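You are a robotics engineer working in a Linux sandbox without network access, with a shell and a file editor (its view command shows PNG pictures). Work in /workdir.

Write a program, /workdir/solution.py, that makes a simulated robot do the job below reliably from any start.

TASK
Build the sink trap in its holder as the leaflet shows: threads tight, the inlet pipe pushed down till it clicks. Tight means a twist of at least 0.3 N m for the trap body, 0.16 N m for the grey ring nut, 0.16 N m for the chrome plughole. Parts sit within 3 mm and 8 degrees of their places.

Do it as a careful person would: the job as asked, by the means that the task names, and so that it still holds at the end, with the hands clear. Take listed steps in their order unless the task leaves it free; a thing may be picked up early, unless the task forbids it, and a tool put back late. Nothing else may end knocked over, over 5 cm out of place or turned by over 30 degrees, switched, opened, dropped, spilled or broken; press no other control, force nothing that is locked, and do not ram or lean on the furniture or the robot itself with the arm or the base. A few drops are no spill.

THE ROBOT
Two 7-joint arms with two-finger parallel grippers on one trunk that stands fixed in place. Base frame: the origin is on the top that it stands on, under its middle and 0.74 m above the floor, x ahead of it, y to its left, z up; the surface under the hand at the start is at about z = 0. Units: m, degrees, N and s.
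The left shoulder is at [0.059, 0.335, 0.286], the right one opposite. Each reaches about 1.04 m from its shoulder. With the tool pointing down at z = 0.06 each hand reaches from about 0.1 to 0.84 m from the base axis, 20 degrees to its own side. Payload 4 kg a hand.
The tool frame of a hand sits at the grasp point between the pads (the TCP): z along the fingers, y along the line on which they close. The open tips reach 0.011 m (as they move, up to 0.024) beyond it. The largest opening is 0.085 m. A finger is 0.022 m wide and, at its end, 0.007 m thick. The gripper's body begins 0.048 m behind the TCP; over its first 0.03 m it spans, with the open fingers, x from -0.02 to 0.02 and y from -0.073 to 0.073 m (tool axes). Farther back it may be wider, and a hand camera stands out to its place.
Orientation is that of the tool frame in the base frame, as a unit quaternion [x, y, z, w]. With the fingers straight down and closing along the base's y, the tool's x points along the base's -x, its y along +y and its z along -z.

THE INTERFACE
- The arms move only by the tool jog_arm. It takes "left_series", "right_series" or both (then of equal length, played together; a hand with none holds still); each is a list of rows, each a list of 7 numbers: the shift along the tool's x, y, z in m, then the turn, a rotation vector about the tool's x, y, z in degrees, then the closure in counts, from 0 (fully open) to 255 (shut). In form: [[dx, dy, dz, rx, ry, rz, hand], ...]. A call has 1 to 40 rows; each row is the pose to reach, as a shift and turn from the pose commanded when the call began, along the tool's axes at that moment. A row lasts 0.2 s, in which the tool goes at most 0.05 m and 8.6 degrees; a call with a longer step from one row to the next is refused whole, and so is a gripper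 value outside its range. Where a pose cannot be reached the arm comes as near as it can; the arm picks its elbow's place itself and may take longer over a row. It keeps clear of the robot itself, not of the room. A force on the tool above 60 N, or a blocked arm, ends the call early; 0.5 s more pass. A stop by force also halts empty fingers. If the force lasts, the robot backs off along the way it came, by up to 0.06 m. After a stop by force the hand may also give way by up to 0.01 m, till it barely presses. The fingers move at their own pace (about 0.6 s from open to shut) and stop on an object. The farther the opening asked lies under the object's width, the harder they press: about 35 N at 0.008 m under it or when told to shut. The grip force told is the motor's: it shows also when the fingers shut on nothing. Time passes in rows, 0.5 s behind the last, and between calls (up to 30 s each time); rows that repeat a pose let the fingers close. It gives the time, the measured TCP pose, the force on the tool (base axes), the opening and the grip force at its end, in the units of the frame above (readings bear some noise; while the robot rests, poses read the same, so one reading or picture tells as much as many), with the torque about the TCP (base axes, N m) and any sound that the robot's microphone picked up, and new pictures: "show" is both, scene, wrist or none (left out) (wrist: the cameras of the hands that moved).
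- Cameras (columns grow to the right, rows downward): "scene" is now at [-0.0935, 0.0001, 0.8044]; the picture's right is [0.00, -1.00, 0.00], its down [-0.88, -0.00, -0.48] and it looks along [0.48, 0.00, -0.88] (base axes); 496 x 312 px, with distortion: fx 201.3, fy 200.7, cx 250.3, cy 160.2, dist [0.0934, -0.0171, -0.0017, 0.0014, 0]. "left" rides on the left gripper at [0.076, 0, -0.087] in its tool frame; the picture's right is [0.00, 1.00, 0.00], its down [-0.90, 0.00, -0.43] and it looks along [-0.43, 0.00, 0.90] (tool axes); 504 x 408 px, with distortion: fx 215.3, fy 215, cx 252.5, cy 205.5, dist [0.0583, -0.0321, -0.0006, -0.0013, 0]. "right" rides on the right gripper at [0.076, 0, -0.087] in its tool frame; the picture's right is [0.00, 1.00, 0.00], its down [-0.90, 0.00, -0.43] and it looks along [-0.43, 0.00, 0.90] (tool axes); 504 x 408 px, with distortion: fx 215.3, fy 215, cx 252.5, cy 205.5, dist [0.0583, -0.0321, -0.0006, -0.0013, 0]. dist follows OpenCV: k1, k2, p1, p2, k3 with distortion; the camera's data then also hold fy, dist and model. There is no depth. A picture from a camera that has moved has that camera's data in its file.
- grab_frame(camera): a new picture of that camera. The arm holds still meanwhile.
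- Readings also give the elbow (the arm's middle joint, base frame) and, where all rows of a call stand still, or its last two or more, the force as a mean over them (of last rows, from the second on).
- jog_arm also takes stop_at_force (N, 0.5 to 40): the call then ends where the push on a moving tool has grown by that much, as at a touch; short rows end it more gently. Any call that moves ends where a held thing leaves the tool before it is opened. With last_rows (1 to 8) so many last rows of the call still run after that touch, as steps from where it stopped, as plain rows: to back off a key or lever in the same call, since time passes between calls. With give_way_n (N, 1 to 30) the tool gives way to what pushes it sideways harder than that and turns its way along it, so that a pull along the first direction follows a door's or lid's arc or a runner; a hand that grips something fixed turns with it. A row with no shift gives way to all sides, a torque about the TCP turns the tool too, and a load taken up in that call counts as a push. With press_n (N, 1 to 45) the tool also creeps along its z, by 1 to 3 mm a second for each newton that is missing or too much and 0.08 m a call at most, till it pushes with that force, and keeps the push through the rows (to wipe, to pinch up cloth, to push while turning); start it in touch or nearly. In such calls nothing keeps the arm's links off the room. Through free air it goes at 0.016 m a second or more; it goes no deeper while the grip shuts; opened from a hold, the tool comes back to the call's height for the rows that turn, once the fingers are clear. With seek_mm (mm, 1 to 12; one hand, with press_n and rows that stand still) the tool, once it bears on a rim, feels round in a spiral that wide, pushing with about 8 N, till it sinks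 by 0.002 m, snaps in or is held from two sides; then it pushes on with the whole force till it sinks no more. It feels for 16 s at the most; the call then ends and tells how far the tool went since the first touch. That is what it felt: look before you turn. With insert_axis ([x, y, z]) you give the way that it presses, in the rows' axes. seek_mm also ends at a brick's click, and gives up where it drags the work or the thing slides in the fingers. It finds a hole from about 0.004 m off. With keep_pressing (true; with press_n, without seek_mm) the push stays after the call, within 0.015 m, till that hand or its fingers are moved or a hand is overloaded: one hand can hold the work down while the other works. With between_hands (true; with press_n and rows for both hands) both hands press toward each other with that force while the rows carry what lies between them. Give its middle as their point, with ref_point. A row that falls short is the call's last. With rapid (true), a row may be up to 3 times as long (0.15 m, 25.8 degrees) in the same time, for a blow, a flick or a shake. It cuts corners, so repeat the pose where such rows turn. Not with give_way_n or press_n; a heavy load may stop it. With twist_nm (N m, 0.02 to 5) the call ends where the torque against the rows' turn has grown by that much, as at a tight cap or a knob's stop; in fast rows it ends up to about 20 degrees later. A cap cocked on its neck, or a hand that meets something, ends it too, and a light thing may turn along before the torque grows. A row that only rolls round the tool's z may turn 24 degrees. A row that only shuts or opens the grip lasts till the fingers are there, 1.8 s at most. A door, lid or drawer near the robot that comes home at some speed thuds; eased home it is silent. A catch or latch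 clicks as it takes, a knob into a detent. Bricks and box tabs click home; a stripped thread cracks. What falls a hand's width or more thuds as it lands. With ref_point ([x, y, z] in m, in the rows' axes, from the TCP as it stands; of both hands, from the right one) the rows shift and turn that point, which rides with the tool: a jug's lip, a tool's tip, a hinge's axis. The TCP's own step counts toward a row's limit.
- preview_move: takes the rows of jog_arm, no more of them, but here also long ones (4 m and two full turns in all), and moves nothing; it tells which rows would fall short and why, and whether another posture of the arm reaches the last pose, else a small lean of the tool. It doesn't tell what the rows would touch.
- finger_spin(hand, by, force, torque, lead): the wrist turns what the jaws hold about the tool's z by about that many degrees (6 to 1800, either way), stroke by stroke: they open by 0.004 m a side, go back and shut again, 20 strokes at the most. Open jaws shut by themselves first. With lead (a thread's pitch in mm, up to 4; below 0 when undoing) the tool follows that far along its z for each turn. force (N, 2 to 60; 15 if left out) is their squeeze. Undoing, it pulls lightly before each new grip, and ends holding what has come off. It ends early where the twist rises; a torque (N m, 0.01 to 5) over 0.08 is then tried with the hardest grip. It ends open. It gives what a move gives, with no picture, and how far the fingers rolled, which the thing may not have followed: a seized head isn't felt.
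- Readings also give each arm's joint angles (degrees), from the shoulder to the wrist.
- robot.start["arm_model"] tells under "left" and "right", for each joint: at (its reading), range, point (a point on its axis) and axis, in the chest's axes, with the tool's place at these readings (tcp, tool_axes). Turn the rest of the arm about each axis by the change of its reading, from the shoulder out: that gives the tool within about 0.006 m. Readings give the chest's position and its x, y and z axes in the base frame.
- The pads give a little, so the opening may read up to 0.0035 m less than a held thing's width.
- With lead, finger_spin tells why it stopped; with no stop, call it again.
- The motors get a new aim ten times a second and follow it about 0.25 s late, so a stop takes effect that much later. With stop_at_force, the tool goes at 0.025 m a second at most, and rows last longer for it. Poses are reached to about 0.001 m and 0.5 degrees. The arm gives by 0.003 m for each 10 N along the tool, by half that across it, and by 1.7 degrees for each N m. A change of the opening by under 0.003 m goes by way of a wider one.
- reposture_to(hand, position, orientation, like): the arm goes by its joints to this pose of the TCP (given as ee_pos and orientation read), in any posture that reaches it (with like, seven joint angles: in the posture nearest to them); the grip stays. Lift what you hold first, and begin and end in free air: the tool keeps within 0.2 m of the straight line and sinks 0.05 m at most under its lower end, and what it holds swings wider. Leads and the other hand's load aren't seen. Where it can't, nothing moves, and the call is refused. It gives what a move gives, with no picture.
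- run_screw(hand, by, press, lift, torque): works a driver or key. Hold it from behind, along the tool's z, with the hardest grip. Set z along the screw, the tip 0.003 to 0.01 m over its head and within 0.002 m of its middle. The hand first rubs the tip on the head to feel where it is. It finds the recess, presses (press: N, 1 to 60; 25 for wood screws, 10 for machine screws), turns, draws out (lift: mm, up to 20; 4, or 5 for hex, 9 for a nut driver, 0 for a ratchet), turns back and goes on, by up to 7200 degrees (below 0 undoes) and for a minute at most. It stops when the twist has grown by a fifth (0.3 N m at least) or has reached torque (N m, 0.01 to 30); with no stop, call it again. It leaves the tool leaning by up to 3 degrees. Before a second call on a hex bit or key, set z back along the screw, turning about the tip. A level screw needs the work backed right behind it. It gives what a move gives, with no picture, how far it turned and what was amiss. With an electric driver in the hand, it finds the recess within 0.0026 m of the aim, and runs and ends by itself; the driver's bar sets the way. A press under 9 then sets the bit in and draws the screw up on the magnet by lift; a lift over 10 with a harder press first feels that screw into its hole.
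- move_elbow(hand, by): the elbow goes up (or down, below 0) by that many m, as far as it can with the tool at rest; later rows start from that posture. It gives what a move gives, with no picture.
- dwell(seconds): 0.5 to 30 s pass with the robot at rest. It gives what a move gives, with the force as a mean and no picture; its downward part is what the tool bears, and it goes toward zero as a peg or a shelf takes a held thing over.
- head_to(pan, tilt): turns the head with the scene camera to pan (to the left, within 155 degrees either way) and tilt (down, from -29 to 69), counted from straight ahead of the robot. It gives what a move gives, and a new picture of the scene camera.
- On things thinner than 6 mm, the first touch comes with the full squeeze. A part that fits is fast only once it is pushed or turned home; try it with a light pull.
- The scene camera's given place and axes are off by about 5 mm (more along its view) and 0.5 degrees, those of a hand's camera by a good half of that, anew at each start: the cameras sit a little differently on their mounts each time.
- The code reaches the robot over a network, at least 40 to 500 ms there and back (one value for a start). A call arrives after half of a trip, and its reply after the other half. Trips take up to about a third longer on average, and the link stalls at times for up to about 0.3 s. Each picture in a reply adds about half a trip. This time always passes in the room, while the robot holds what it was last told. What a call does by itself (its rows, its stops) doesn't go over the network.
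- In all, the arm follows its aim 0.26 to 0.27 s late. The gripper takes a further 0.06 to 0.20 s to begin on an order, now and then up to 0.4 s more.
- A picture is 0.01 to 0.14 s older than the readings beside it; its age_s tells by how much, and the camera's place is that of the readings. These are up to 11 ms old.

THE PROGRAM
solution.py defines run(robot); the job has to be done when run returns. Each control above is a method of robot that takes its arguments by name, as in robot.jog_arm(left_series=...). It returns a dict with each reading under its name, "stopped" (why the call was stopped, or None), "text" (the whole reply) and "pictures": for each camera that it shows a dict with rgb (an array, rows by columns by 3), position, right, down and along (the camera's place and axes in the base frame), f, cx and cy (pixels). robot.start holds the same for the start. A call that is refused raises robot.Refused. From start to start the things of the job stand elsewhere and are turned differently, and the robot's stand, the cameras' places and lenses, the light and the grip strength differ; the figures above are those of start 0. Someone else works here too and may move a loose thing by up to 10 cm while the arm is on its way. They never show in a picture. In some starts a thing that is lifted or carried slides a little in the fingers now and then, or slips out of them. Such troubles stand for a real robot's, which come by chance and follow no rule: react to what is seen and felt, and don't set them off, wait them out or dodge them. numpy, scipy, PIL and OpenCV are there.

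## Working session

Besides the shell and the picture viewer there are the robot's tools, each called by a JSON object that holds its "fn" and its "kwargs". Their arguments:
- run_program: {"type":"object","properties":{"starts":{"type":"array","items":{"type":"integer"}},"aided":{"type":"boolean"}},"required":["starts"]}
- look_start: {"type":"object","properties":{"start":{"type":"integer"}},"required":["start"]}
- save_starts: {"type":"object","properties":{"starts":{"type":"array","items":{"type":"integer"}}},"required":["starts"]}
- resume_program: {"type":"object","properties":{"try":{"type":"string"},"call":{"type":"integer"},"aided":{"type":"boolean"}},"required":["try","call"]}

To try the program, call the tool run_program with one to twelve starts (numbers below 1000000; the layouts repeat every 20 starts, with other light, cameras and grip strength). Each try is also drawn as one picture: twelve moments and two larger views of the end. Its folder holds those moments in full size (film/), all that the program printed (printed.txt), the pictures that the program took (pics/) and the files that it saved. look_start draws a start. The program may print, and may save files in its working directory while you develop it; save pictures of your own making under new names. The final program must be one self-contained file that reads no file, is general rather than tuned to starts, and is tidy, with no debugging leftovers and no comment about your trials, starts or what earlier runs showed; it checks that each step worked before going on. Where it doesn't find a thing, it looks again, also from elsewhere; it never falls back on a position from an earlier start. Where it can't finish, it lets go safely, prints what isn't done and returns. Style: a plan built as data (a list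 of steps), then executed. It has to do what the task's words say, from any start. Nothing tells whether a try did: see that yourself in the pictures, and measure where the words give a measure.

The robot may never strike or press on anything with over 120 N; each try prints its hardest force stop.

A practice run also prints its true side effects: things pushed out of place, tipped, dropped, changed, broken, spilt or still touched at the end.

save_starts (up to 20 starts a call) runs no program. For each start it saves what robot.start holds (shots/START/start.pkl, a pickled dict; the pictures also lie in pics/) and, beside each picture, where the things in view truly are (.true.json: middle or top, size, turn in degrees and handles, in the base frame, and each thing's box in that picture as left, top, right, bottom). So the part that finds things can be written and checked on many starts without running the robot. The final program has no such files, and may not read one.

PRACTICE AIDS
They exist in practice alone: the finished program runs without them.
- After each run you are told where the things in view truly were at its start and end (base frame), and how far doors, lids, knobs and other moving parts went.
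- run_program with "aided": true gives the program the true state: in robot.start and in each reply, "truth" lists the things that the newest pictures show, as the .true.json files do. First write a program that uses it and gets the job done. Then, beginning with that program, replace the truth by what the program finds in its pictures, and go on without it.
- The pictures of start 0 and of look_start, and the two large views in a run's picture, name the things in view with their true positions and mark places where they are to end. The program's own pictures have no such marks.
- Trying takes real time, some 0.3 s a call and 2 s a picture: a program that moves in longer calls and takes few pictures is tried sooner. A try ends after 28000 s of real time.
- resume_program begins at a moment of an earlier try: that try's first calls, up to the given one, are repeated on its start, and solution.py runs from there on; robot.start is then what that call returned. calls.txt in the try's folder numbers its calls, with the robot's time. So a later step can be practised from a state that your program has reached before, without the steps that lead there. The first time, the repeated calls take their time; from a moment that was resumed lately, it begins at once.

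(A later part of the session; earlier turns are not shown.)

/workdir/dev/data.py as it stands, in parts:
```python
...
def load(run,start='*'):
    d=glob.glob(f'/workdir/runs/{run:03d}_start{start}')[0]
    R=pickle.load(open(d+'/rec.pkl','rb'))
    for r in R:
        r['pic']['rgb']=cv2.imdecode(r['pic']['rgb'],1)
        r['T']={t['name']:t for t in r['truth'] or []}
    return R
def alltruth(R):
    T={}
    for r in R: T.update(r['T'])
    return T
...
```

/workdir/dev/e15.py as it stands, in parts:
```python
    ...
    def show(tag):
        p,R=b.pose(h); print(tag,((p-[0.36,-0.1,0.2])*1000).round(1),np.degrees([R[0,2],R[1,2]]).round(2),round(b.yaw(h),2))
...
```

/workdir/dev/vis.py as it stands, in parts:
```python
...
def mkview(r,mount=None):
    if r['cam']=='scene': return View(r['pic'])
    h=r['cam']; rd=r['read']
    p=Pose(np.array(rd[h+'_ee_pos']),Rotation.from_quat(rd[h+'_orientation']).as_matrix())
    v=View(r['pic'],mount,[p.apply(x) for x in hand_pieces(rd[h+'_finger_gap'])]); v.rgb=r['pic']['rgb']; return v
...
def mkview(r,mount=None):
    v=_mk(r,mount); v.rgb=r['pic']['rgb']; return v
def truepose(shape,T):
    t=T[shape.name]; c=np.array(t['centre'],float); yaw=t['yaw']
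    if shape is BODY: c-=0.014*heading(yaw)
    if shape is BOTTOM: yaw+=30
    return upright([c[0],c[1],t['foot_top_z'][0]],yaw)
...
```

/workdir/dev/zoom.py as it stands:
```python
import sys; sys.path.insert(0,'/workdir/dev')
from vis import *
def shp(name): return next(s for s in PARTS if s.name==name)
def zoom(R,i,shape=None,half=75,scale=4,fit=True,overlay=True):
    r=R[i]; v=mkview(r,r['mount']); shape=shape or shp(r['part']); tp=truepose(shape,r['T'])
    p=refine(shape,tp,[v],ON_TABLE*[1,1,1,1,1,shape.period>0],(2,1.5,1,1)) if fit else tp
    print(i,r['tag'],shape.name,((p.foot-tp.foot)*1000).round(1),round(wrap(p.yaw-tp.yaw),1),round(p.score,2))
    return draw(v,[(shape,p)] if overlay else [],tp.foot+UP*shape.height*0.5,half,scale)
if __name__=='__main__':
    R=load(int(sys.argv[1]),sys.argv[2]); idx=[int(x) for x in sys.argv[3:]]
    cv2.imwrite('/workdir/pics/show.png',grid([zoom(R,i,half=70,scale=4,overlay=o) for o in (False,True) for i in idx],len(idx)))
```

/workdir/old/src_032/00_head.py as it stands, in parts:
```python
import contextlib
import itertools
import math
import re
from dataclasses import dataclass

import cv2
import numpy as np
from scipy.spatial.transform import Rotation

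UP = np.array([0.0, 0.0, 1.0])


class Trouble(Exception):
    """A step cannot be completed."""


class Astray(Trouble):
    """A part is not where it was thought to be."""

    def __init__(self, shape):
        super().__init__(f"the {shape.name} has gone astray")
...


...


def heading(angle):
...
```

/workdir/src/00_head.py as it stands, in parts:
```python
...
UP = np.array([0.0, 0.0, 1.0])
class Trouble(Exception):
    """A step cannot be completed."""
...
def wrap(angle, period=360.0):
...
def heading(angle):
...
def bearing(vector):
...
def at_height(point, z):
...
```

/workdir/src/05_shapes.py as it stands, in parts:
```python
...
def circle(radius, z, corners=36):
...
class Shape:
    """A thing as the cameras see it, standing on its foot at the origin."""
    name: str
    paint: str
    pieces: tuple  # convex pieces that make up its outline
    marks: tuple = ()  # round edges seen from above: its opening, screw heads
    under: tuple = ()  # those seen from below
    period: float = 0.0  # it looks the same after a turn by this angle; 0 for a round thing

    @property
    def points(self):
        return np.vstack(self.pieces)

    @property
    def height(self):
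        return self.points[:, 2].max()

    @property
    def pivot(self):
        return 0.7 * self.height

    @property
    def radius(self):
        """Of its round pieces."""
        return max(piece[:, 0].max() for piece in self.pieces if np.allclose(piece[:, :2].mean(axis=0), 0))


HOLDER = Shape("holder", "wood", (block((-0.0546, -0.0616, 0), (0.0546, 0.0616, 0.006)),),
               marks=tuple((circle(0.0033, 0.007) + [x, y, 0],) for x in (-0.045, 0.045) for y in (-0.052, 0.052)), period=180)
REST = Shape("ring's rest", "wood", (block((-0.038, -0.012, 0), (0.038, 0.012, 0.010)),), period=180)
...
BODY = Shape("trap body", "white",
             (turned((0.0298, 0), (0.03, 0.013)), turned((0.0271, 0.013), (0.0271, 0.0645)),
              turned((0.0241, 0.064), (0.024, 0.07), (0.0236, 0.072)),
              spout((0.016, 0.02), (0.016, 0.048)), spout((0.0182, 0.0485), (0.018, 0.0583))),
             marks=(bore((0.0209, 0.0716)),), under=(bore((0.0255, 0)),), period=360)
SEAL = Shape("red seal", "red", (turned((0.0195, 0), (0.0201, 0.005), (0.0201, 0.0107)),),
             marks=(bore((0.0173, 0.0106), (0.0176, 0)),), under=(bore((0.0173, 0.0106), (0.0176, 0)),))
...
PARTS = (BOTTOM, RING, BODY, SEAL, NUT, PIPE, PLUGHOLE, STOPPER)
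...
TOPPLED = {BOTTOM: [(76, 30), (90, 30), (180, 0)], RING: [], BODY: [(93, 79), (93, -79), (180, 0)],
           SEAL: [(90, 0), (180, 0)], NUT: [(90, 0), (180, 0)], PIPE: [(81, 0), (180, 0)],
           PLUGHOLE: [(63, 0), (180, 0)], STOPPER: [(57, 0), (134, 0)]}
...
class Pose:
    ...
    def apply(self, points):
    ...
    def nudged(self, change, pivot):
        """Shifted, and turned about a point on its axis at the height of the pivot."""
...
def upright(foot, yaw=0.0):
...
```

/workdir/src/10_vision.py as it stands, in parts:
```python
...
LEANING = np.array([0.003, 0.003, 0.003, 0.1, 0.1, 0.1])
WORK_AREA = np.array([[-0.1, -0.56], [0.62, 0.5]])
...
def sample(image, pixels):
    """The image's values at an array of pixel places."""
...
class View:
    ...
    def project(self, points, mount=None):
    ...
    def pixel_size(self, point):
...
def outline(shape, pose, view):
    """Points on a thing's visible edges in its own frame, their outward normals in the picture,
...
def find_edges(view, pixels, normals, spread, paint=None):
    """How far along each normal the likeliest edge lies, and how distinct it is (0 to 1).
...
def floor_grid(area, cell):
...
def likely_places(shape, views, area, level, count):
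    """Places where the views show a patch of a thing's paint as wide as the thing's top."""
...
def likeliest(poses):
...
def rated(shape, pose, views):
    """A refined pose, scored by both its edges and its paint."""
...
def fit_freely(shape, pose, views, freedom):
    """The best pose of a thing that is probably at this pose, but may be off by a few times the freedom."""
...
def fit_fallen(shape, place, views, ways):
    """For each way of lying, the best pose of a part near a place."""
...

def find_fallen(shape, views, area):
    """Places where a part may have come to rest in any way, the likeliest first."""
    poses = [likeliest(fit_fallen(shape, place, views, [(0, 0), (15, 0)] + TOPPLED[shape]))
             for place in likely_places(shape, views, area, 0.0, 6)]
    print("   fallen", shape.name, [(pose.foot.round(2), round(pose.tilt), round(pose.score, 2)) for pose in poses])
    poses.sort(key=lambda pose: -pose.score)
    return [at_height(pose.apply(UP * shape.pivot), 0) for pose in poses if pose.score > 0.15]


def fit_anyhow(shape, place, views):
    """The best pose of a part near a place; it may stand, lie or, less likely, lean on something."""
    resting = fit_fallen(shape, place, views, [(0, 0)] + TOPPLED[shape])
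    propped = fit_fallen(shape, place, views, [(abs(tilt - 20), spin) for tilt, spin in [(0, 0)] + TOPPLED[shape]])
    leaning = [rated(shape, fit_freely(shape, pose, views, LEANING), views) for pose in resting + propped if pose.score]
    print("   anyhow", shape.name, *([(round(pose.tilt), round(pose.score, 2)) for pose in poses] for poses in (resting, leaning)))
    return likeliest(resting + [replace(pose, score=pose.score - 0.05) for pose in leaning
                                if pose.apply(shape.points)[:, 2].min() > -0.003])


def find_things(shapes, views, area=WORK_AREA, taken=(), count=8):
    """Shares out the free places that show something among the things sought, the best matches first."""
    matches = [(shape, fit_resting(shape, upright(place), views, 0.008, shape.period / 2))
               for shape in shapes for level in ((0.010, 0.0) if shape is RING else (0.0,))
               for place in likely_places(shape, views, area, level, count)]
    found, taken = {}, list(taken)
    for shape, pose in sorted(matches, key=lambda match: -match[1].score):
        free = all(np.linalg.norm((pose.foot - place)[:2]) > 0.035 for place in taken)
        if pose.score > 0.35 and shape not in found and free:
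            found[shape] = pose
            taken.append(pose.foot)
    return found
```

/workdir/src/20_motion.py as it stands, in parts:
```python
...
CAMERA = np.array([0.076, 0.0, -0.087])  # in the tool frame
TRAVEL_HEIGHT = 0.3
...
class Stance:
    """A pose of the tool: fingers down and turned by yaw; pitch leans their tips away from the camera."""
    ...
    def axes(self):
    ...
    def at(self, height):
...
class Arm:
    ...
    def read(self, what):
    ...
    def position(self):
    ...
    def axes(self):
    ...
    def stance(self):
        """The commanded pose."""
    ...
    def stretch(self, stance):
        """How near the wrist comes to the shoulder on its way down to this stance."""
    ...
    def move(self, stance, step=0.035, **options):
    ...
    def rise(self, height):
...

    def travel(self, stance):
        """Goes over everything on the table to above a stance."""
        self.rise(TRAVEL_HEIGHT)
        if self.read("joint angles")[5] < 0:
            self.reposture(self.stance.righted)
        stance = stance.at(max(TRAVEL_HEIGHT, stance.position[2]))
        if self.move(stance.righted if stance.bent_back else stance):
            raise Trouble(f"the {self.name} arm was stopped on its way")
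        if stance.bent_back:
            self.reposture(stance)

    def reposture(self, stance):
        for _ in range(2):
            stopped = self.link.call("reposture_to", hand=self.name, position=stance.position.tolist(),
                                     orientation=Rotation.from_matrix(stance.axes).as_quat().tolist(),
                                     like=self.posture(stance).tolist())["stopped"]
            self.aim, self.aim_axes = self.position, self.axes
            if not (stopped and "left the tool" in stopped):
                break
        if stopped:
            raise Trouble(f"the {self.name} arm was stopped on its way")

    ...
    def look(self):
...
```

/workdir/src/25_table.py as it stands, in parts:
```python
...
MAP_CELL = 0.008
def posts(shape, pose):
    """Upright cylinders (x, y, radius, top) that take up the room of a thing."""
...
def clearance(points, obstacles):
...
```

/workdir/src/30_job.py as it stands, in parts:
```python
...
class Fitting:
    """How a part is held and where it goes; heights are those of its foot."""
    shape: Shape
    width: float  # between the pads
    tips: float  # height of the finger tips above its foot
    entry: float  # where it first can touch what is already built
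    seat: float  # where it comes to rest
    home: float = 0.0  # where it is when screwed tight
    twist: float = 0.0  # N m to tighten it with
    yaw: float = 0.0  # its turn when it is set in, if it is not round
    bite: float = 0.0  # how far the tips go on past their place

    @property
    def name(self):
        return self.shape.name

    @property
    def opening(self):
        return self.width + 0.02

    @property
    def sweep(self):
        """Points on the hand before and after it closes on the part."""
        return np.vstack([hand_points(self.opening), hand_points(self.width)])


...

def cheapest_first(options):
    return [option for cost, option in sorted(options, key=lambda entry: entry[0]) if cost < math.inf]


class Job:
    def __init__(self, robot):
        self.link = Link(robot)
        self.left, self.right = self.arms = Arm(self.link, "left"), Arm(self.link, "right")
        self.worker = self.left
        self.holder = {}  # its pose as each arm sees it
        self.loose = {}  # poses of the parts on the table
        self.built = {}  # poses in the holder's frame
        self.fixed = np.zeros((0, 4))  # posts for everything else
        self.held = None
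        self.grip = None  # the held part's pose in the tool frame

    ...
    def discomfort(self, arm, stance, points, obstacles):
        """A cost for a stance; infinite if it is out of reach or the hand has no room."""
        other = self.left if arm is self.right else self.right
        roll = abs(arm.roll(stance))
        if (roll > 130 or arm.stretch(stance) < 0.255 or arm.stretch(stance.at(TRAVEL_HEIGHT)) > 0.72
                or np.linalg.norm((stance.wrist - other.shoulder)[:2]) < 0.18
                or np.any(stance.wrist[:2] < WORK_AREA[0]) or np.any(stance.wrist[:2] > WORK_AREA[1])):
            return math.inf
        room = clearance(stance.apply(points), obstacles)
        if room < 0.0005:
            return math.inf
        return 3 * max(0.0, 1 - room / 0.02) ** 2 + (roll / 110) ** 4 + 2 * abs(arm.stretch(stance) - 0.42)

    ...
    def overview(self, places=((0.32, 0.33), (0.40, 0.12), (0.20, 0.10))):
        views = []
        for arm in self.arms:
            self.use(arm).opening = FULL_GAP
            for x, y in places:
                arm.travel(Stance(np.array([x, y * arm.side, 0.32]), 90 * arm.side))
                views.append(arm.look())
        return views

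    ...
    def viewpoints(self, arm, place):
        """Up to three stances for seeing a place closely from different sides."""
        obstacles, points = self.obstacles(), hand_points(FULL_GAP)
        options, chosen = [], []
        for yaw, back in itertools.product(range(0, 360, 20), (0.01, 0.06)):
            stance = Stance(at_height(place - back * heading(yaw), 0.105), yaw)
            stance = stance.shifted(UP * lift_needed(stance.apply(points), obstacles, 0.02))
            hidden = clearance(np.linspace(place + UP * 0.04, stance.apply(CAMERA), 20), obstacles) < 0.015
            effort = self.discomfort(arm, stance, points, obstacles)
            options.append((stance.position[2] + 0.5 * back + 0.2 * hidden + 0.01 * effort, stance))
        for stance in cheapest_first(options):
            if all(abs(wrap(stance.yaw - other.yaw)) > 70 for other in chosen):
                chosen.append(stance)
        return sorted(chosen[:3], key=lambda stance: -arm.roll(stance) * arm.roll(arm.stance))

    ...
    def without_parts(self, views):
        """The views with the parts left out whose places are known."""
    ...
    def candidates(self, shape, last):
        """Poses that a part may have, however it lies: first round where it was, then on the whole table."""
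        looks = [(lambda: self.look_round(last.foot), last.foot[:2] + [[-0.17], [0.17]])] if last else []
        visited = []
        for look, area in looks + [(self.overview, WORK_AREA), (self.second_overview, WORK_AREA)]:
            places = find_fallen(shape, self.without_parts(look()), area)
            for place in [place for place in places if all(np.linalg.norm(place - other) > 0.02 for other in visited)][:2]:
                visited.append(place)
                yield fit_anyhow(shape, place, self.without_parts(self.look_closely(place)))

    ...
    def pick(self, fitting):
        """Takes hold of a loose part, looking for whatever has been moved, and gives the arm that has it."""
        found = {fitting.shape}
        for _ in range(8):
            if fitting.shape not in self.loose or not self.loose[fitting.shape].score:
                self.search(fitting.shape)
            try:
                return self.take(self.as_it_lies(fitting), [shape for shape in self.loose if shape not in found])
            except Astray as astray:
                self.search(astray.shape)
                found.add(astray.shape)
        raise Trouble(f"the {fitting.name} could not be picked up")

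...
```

```bash
cd /workdir && python3 - <<'E'
def sub(f,a,b,n=1):
    s=open('src/'+f).read(); assert s.count(a)==1,(f,a,s.count(a)); open('src/'+f,'w').write(s.replace(a,b))
M='20_motion.py'
sub(M,'''    @property
    def righted(self):
        return Stance(at_height(self.wrist, self.position[2]), self.yaw)

''','')
s=open('src/'+M).read()
i=s.index("    def travel("); j=s.index("    def reposture")
s=s[:i]+'''    def travel(self, stance):
        """Goes over everything on the table to above a stance."""
        self.rise(TRAVEL_HEIGHT)
        if self.stance.bent_back != stance.bent_back:
            # The wrist changes over in the arm's own plane, above the middle of the table.
            bent = Stance(np.array([0.444, -0.123 * self.side, TRAVEL_HEIGHT]), 130 * self.side, -75)
            straight = Stance(at_height(bent.wrist, TRAVEL_HEIGHT + 0.08), bent.yaw)
            self.go(straight if stance.bent_back else bent)
            self.reposture(bent if stance.bent_back else straight)
        self.go(stance.at(max(TRAVEL_HEIGHT, stance.position[2])))

    def go(self, stance):
        if self.move(stance):
            raise Trouble(f"the {self.name} arm was stopped on its way")

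'''+s[j:]
open('src/'+M,'w').write(s)

J='30_job.py'
sub(J,'''        if (roll > 130 or arm.stretch(stance) < 0.255 or arm.stretch(stance.at(TRAVEL_HEIGHT)) > 0.72
''','''        if (roll > 130 or arm.stretch(stance) < 0.255
                or arm.stretch(stance.at(TRAVEL_HEIGHT)) > (0.5 if stance.bent_back else 0.72)
''')
sub(J,'''        self.held = None
        self.grip = None  #''','''        self.missed = []  # stances in which a part could not be taken
        self.held = None
        self.grip = None  #''')
sub(J,'''            hidden = clearance(np.linspace(place + UP * 0.04, stance.apply(CAMERA), 20), obstacles) < 0.015
''','''            hidden = hidden_from(stance, place + UP * 0.04, obstacles)
''')
sub(J,'''def cheapest_first(options):''','''def hidden_from(stance, point, obstacles):
    return clearance(np.linspace(point, stance.apply(CAMERA), 20)[2:], obstacles) < 0.015


def cheapest_first(options):''')
sub(J,'''            for arm in self.arms:
                cost = awkward +''','''            awkward += 3 * hidden_from(stance, pose.apply(UP * fitting.shape.pivot) + UP * 0.02, obstacles)
            awkward += 2 * sum(np.linalg.norm((stance.position - other.position)[:2]) < 0.03 and abs(wrap(yaw - other.yaw)) < 40
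                               for other in self.missed)
            for arm in self.arms:
                cost = awkward +''')
sub(J,'''            except Astray as astray:
''','''            except Astray as astray:
                if astray.shape is fitting.shape:
                    self.missed.append(self.worker.stance)
''')
sub(J,'''            places = find_fallen(shape, self.without_parts(look()), area)
''','''            places = find_fallen(shape, self.without_parts(look()), area, self.fixed)
''')
V='10_vision.py'
sub(V,'''def find_fallen(shape, views, area):
    """Places where a part may have come to rest in any way, the likeliest first."""
    poses = [likeliest(fit_fallen(shape, place, views, [(0, 0), (15, 0)] + TOPPLED[shape]))
             for place in likely_places(shape, views, area, 0.0, 6)]
''','''def find_fallen(shape, views, area, fixed):
    """Places between the fixed things where a part may have come to rest in any way, the likeliest first."""
    places = [place for place in likely_places(shape, views, area, 0.0, 20) if clearance(place[None] + UP * 0.03, fixed) > 0]
    poses = [likeliest(fit_fallen(shape, place, views, [(0, 0), (15, 0)] + TOPPLED[shape])) for place in places[:6]]
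''')
s=open('src/'+V).read()
i=s.index("def fit_anyhow"); j=s.index("def find_things")
s=s[:i]+'''def far_wall_excess(pose, view):
    """How much thicker than expected the upright seal's far wall looks beside its near wall."""
    points, normals, marks = outline(SEAL, pose, view)
    offsets = find_edges(view, view.project(pose.apply(points)), normals, 1.5)[0] * view.pixel_size(pose.foot)
    away = (pose.apply(points) - pose.foot) @ heading(bearing(pose.foot - view.origin)) / SEAL.radius
    edges = [(side, offsets[(marks == inner) & (side * away > 0.55)]) for side in (1, -1) for inner in (False, True)]
    return sum(side * np.median(edge) for side, edge in edges if len(edge))


def fit_anyhow(shape, place, views):
    """The best pose of a part near a place; it may stand, lie or, less likely, lean on something."""
    ways = [(0, 0)] + TOPPLED[shape]
    resting = fit_fallen(shape, place, views, ways)
    leaning = []
    for pose in resting + fit_fallen(shape, place, views, [(abs(tilt - 20), spin) for tilt, spin in ways]):
        for _ in range(2):
            if pose.score > 0.1:
                pose = rated(shape, fit_freely(shape, pose, views, LEANING), views)
                if pose.apply(shape.points)[:, 2].min() > -0.003:
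                    leaning.append(replace(pose, score=pose.score - 0.05))
    print("   anyhow", shape.name, *([(round(pose.tilt), round(pose.score, 2)) for pose in poses] for poses in (resting, leaning)))
    best = likeliest(resting + leaning)
    if shape is SEAL and best.score and best.tilt < 25 and np.mean([far_wall_excess(best, view) for view in views]) < -0.0005:
        return replace(best.nudged(np.r_[np.zeros(3), math.pi * best.axes[:, 0]], shape.height / 2), score=best.score)
    return best


'''+s[j:]
open('src/'+V,'w').write(s)
sub('05_shapes.py',"SEAL: [(90, 0), (180, 0)]","SEAL: [(90, 0)]")
E
cat dev/t5.py | head -30; cat > dev/t17.py <<'E'
import sys,time,pickle; sys.path.insert(0,'/workdir/dev')
from zoom import *
S=pickle.load(open('dev/seal.pkl','rb'))
_p=print
def print(*a):
    if not str(a[0]).startswith('   '): _p(*a)
import vis; vis.print=print
R=load(34,39); S.append(({'centre':[0.299,0,0],'tilt':9},[r for r in R if 'look_closely' in r['tag']][:3]))
for t,rs in S:
    vs=[mkview(r,r['mount']) for r in rs]
    p=fit_anyhow(SEAL,at_height(t['centre'],0),vs); print(t['tilt'],round(p.tilt),p.apply(UP*.0053).round(4),round(p.score,2))
R=load(35,31); vs=[mkview(r,r['mount']) for r in R if 'look_closely' in r['tag']][:3]
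t=time.time();p=fit_anyhow(BODY,np.array([0.373,0.145,0]),vs); print(p.tilt,p.yaw,p.score,time.time()-t)
E
python3 dev/t17.py
```

```text
import sys,time; sys.path.insert(0,'/workdir/dev')
from zoom import *
L=[(31,21),(31,25),(29,20),(29,21),(29,22),(26,30),(26,21),(26,22)]+[(23,s) for s in range(20,30)]
def emulate(run,s):
    R=load(run,s)
    mounts={'left':np.zeros(6),'right':np.zeros(6)}
    ov=[r for r in R if r['tag'] in('survey','survey/overview/look')][:6]
    T={}
    for r in ov: T.update(r['T'])
    vs=[mkview(r,mounts[r['cam']]) for r in ov]
    rough=find_things([HOLDER],vs,count=3).get(HOLDER)
    if rough is None: return None
    hs={}
    for cam in mounts:
        hv=[mkview(r,mounts[cam]) for r in R[:20] if r['cam']==cam and (r['tag']=='holder' or 'measure_holder' in r['tag'])]
        if not hv: continue
        start = max((refine(HOLDER, upright(rough.foot, rough.yaw + turn), hv, ON_TABLE, (8, 5, 3, 3, 2, 2)) for turn in (0, 90)), key=lambda pose: pose.score)
        hs[cam] = refine(HOLDER, start, hv, ON_TABLE, (8, 5, 3, 2, 1.5, 1, 1), mounts[cam])
    return vs,T,hs
if __name__=='__main__':
  for run,s in L[int(sys.argv[1])::2]:
    e=emulate(run,s)
    if e is None: print(run,s,'NO HOLDER'); continue
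    vs,T,hs=e
    t=time.time()
    F=find_things(PARTS,vs,taken=[hs['right'].foot])
    o=[f"{np.linalg.norm((F[sh].foot-truepose(sh,T).foot))*1000:.0f}/{F[sh].score:.2f}" if sh in F and sh.name in T else 'MISS' for sh in PARTS]
    print(run,s,[(round(h.yaw),round(h.score,2)) for h in hs.values()],' '.join(o),round(wrap(F[BODY].yaw-truepose(BODY,T).yaw)) if BODY in F else '',round(time.time()-t,1))
180 180 [0.3185 0.1437 0.0054] 0.94
180 180 [0.2814 0.1651 0.0054] 0.94
180 180 [0.3638 0.2599 0.0054] 0.87
0 0 [0.1604 0.0096 0.0053] 0.94
0 0 [0.3727 0.1004 0.0053] 0.95
0 0 [ 0.2187 -0.0774  0.0053] 0.91
0 0 [0.3305 0.2004 0.0053] 0.97
0 0 [0.3305 0.1987 0.0053] 0.97
9 9 [ 0.2985 -0.0004  0.0091] 0.85
16.431306841288116 47.85388669067041 0.4111768230406031 21.301734685897827
```

```bash
cd /workdir && python3 - <<'E'
def sub(f,a,b,n=1):
    s=open('src/'+f).read(); assert s.count(a)==1,(f,a,s.count(a)); open('src/'+f,'w').write(s.replace(a,b))
sub('10_vision.py','''    leaning = []
    for pose in resting + fit_fallen(shape, place, views, [(abs(tilt - 20), spin) for tilt, spin in ways]):
''','''    propped = [(abs(tilt - 20), spin) for tilt, spin in ways] + [(20, spin) for spin in range(90, shape.period, 90)]
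    leaning = []
    for pose in resting + fit_fallen(shape, place, views, propped):
''')
sub('05_shapes.py',"period: float = 0.0","period: int = 0")
E
cat > dev/t18.py <<'E'
import sys,time; sys.path.insert(0,'/workdir/dev')
from zoom import *
R=load(35,31); vs=[mkview(r,r['mount']) for r in R if 'look_closely' in r['tag']][:3]
t=time.time();p=fit_anyhow(BODY,np.array([0.373,0.145,0]),vs); print(p.tilt,p.yaw,p.score,time.time()-t)
def hull(views, known):
    grid = floor_grid(WORK_AREA + [[-0.08], [0.08]], MAP_CELL)
    free = np.zeros(grid.shape[:2], bool)
    for x, y, radius, top in known:
        free |= np.hypot(grid[..., 0] - x, grid[..., 1] - y) < radius + 0.008 + 0.3 * top
    spots, tops = grid[~free], np.zeros((~free).sum())
    solid = np.ones(len(spots), bool)
    for height in np.arange(0, 0.27, 0.01):
        for view in views:
            pixels = view.project(spots + UP * height)
            solid &= sample(view.paints["mat"], pixels) * sample(view.clear, pixels) < 0.7
        tops[solid] = height + 0.01
    return np.c_[spots[:, :2], np.full(len(tops), MAP_CELL / 2), tops][tops > 0]
ims=[]
for run,s in ((35,30),(35,23),(34,28)):
    R=load(run,s); m={r['cam']:r['mount'] for r in R[:19]}
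    vs=[mkview(r,m[r['cam']]) for r in R[:18]]; T=alltruth(R[:6])
    h=R[19]['holder']['left']; t=T['seal rest']
    known=np.vstack([posts(HOLDER,upright(*h)),posts(REST,upright([*t['centre'][:2],0],t['yaw']))]+[posts(sh,truepose(sh,T)) for sh in PARTS])
    for f in (map_clutter,hull):
        t0=time.time(); P=f(vs,known); print(len(P),time.time()-t0)
        im=np.zeros((115,156),np.uint8)
        for x,y,r,top in P: im[int(round((0.70-x)/.008)),int(round((0.58-y)/.008))]=30+top/0.27*225
        im=cv2.applyColorMap(cv2.resize(im,None,fx=2.6,fy=2.6,interpolation=cv2.INTER_NEAREST),cv2.COLORMAP_TURBO)
        c=T['cross handle']['centre']; cv2.circle(im,(int((0.58-c[1])/.008*2.6),int((0.70-c[0])/.008*2.6)),12,(255,255,255),1)
        ims.append(im)
    print(T['cross handle'])
cv2.imwrite('pics/show.png',grid(ims[0::2]+ims[1::2],3))
E
python3 dev/t18.py | cut -c1-200
```

```text
   anyhow trap body [(0, 0.0), (93, 0.0), (93, 0.0), (180, 0.22)] [(16, 0.41), (16, 0.41), (17, 0.4), (16, 0.42), (17, 0.73), (17, 0.73), (17, 0.73), (17, 0.73)]
16.574328292313293 -115.56698537302611 0.7271359767317122 37.031991958618164
6686 0.06795620918273926
6686 1.5829825401306152
{'name': 'cross handle', 'centre': [0.368, 0.49, 0.142], 'size': [0.056, 0.056, 0.019], 'yaw': -90.0, 'tilt': 0, 'foot_top_z': [0.132, 0.151]}
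6224 0.088592529296875
6224 1.821195363998413
{'name': 'cross handle', 'centre': [0.368, 0.44, 0.142], 'size': [0.056, 0.056, 0.019], 'yaw': -90.0, 'tilt': 0, 'foot_top_z': [0.132, 0.151]}
7308 0.08032536506652832
7308 1.793241024017334
{'name': 'cross handle', 'centre': [0.268, 0.59, 0.142], 'size': [0.056, 0.056, 0.019], 'yaw': -90.0, 'tilt': 0, 'foot_top_z': [0.132, 0.151]}
```

View /workdir/pics/show.png

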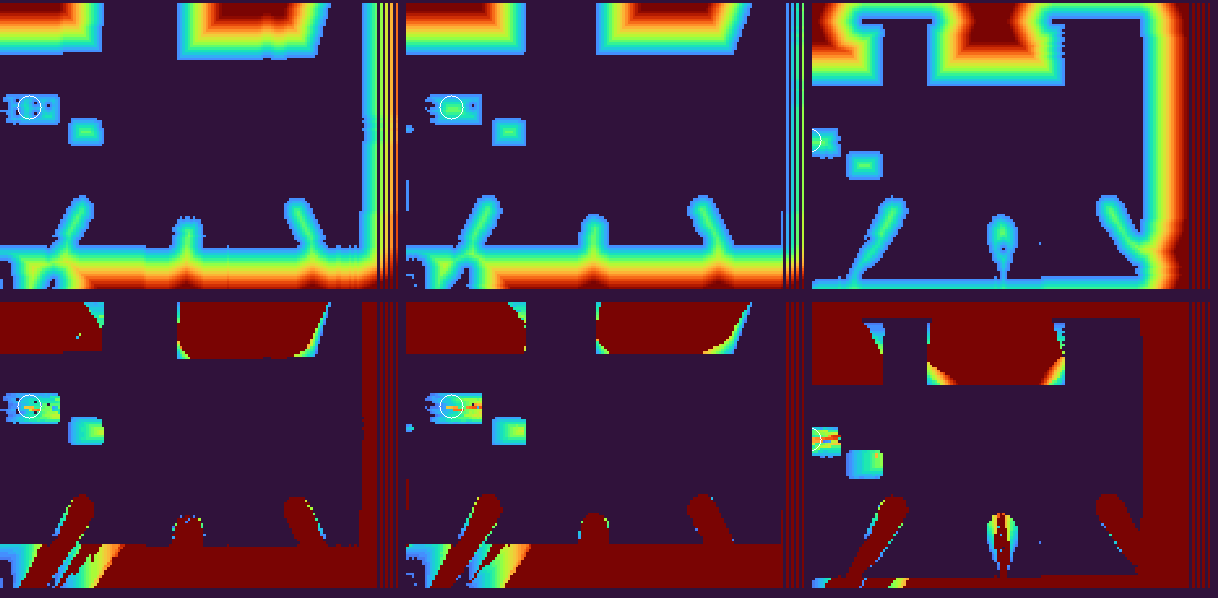

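```bash
cd /workdir && ls && wc -l src/*.py && cat src/00_head.py src/05_shapes.py
```

```text
__pycache__
build.sh
dev
old
pics
runs
shots
solution.py
src
start0
tab.py
   51 src/00_head.py
  132 src/05_shapes.py
  362 src/10_vision.py
  245 src/20_motion.py
   64 src/25_table.py
  702 src/30_job.py
 1556 total
import contextlib
import itertools
import math
import re
from dataclasses import dataclass, replace

import cv2
import numpy as np
from scipy.spatial.transform import Rotation

UP = np.array([0.0, 0.0, 1.0])


class Trouble(Exception):
    """A step cannot be completed."""


class Dropped(Trouble):
    """The held part has left the fingers."""


class Astray(Trouble):
    """A part is not where it was thought to be."""

    def __init__(self, shape):
        super().__init__(f"the {shape.name} has gone astray")
        self.shape = shape


def wrap(angle, period=360.0):
    return (angle + period / 2) % period - period / 2


def heading(angle):
    return np.array([math.cos(math.radians(angle)), math.sin(math.radians(angle)), 0.0])


def bearing(vector):
    return math.degrees(math.atan2(vector[1], vector[0]))


def turn_matrix(rotation_vector):
    return cv2.Rodrigues(np.asarray(rotation_vector, float))[0]


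def yaw_matrix(angle):
    return turn_matrix(UP * math.radians(angle))


def at_height(point, z):
    return np.array([point[0], point[1], z])


# ---------------------------------------------------------------- shapes


def circle(radius, z, corners=36):
    angles = np.arange(corners) * 2 * np.pi / corners
    return np.c_[radius * np.cos(angles), radius * np.sin(angles), np.full(corners, z)]


def turned(*profile):
    """The convex piece through circles given as (radius, height)."""
    return np.vstack([circle(radius, z) for radius, z in profile])


def bore(*profile):
    """The opening that is seen through circles given as (radius, height)."""
    return tuple(circle(radius, z) for radius, z in profile)


def block(low, high):
    return np.array([[x, y, z] for x in (low[0], high[0]) for y in (low[1], high[1]) for z in (low[2], high[2])])


def spout(*profile):
    """A turned piece along x, at the height of the trap body's outlet."""
    return turned(*profile)[:, [2, 0, 1]] + [0, 0, 0.035]


@dataclass(frozen=True, eq=False, repr=False)
class Shape:
    """A thing as the cameras see it, standing on its foot at the origin."""
    name: str
    paint: str
    pieces: tuple  # convex pieces that make up its outline
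    marks: tuple = ()  # round edges seen from above: its opening, screw heads
    under: tuple = ()  # those seen from below
    period: int = 0  # it looks the same after a turn by this angle; 0 for a round thing

    @property
    def points(self):
        return np.vstack(self.pieces)

    @property
    def height(self):
        return self.points[:, 2].max()

    @property
    def pivot(self):
        return 0.7 * self.height

    @property
    def radius(self):
        """Of its round pieces."""
        return max(piece[:, 0].max() for piece in self.pieces if np.allclose(piece[:, :2].mean(axis=0), 0))


HOLDER = Shape("holder", "wood", (block((-0.0546, -0.0616, 0), (0.0546, 0.0616, 0.006)),),
               marks=tuple((circle(0.0033, 0.007) + [x, y, 0],) for x in (-0.045, 0.045) for y in (-0.052, 0.052)), period=180)
REST = Shape("ring's rest", "wood", (block((-0.038, -0.012, 0), (0.038, 0.012, 0.010)),), period=180)
BOTTOM = Shape("trap bottom", "white",
               (np.vstack([circle(0.0284, 0, 6), circle(0.0288, 0.016, 6)]),
                turned((0.028, 0.015), (0.029, 0.017), (0.0291, 0.038)),
                turned((0.0252, 0.038), (0.0252, 0.0505), (0.0233, 0.0524))),
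               marks=(bore((0.0214, 0.052)),), period=60)
RING = Shape("black sealing ring", "black", (turned((0.0292, 0.0005), (0.0299, 0.002), (0.0292, 0.0037)),),
             marks=(bore((0.026, 0.001), (0.0258, 0.003)),), under=(bore((0.026, 0.001), (0.0258, 0.003)),))
BODY = Shape("trap body", "white",
             (turned((0.0298, 0), (0.03, 0.013)), turned((0.0271, 0.013), (0.0271, 0.0645)),
              turned((0.0241, 0.064), (0.024, 0.07), (0.0236, 0.072)),
              spout((0.016, 0.02), (0.016, 0.048)), spout((0.0182, 0.0485), (0.018, 0.0583))),
             marks=(bore((0.0209, 0.0716)),), under=(bore((0.0255, 0)),), period=360)
SEAL = Shape("red seal", "red", (turned((0.0195, 0), (0.0201, 0.005), (0.0201, 0.0107)),),
             marks=(bore((0.0173, 0.0106), (0.0176, 0)),), under=(bore((0.0173, 0.0106), (0.0176, 0)),))
NUT = Shape("grey ring nut", "grey", (turned((0.0285, 0), (0.029, 0.016), (0.0275, 0.018)),),
            marks=(bore((0.0178, 0.0176), (0.0167, 0.016)),), under=(bore((0.0245, 0)),))
PIPE = Shape("inlet pipe", "white",
             (turned((0.0158, 0), (0.0165, 0.05)), turned((0.02, 0.05), (0.0244, 0.0533), (0.0246, 0.0722))),
             marks=(bore((0.0205, 0.071)),), under=(bore((0.0135, 0)),))
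PLUGHOLE = Shape("chrome plughole", "chrome",
                 (turned((0.018, 0), (0.019, 0.02)), turned((0.029, 0.02), (0.0288, 0.025), (0.028, 0.0274))),
                 marks=(bore((0.017, 0.0263)),), under=(bore((0.017, 0)),))
STOPPER = Shape("blue stopper", "blue",
                (turned((0.0145, 0), (0.016, 0.009)), turned((0.0203, 0.009), (0.021, 0.012)),
                 turned((0.007, 0.012), (0.0067, 0.027))))
PARTS = (BOTTOM, RING, BODY, SEAL, NUT, PIPE, PLUGHOLE, STOPPER)

# The ways in which a toppled part can rest on a table, as tilt and turn about its own axis.
TOPPLED = {BOTTOM: [(76, 30), (90, 30), (180, 0)], RING: [], BODY: [(93, 79), (93, -79), (180, 0)],
           SEAL: [(90, 0)], NUT: [(90, 0), (180, 0)], PIPE: [(81, 0), (180, 0)],
           PLUGHOLE: [(63, 0), (180, 0)], STOPPER: [(57, 0), (134, 0)]}


@dataclass
class Pose:
    """Where a thing's foot is, and how the thing is turned."""
    foot: np.ndarray
    axes: np.ndarray
    score: float = 0.0

    @property
    def yaw(self):
        return bearing(self.axes[:, 0])

    @property
    def tilt(self):
        return math.degrees(math.acos(np.clip(self.axes[2, 2], -1, 1)))

    def apply(self, points):
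        return points @ self.axes.T + self.foot

    def carrying(self, other):
        """The pose of something whose pose is given in this one's frame."""
        return Pose(self.apply(other.foot), self.axes @ other.axes, other.score)

    def inverse(self):
        return Pose(-self.foot @ self.axes, self.axes.T)

    def nudged(self, change, pivot):
        """Shifted, and turned about a point on its axis at the height of the pivot."""
        axes = turn_matrix(change[3:]) @ self.axes
        return Pose(self.foot + change[:3] + pivot * (self.axes - axes)[:, 2], axes)


def upright(foot, yaw=0.0):
    return Pose(np.array(foot, float), yaw_matrix(yaw))


def fallen(shape, place, tilt, spin):
    """The pose of a thing that is tilted over a place, which its lowest point is level with."""
    axes = turn_matrix([0, math.radians(tilt), 0]) @ yaw_matrix(spin)
    return Pose(at_height(place - axes[:, 2] * shape.pivot, place[2] - (shape.points @ axes[2]).min()), axes)
```

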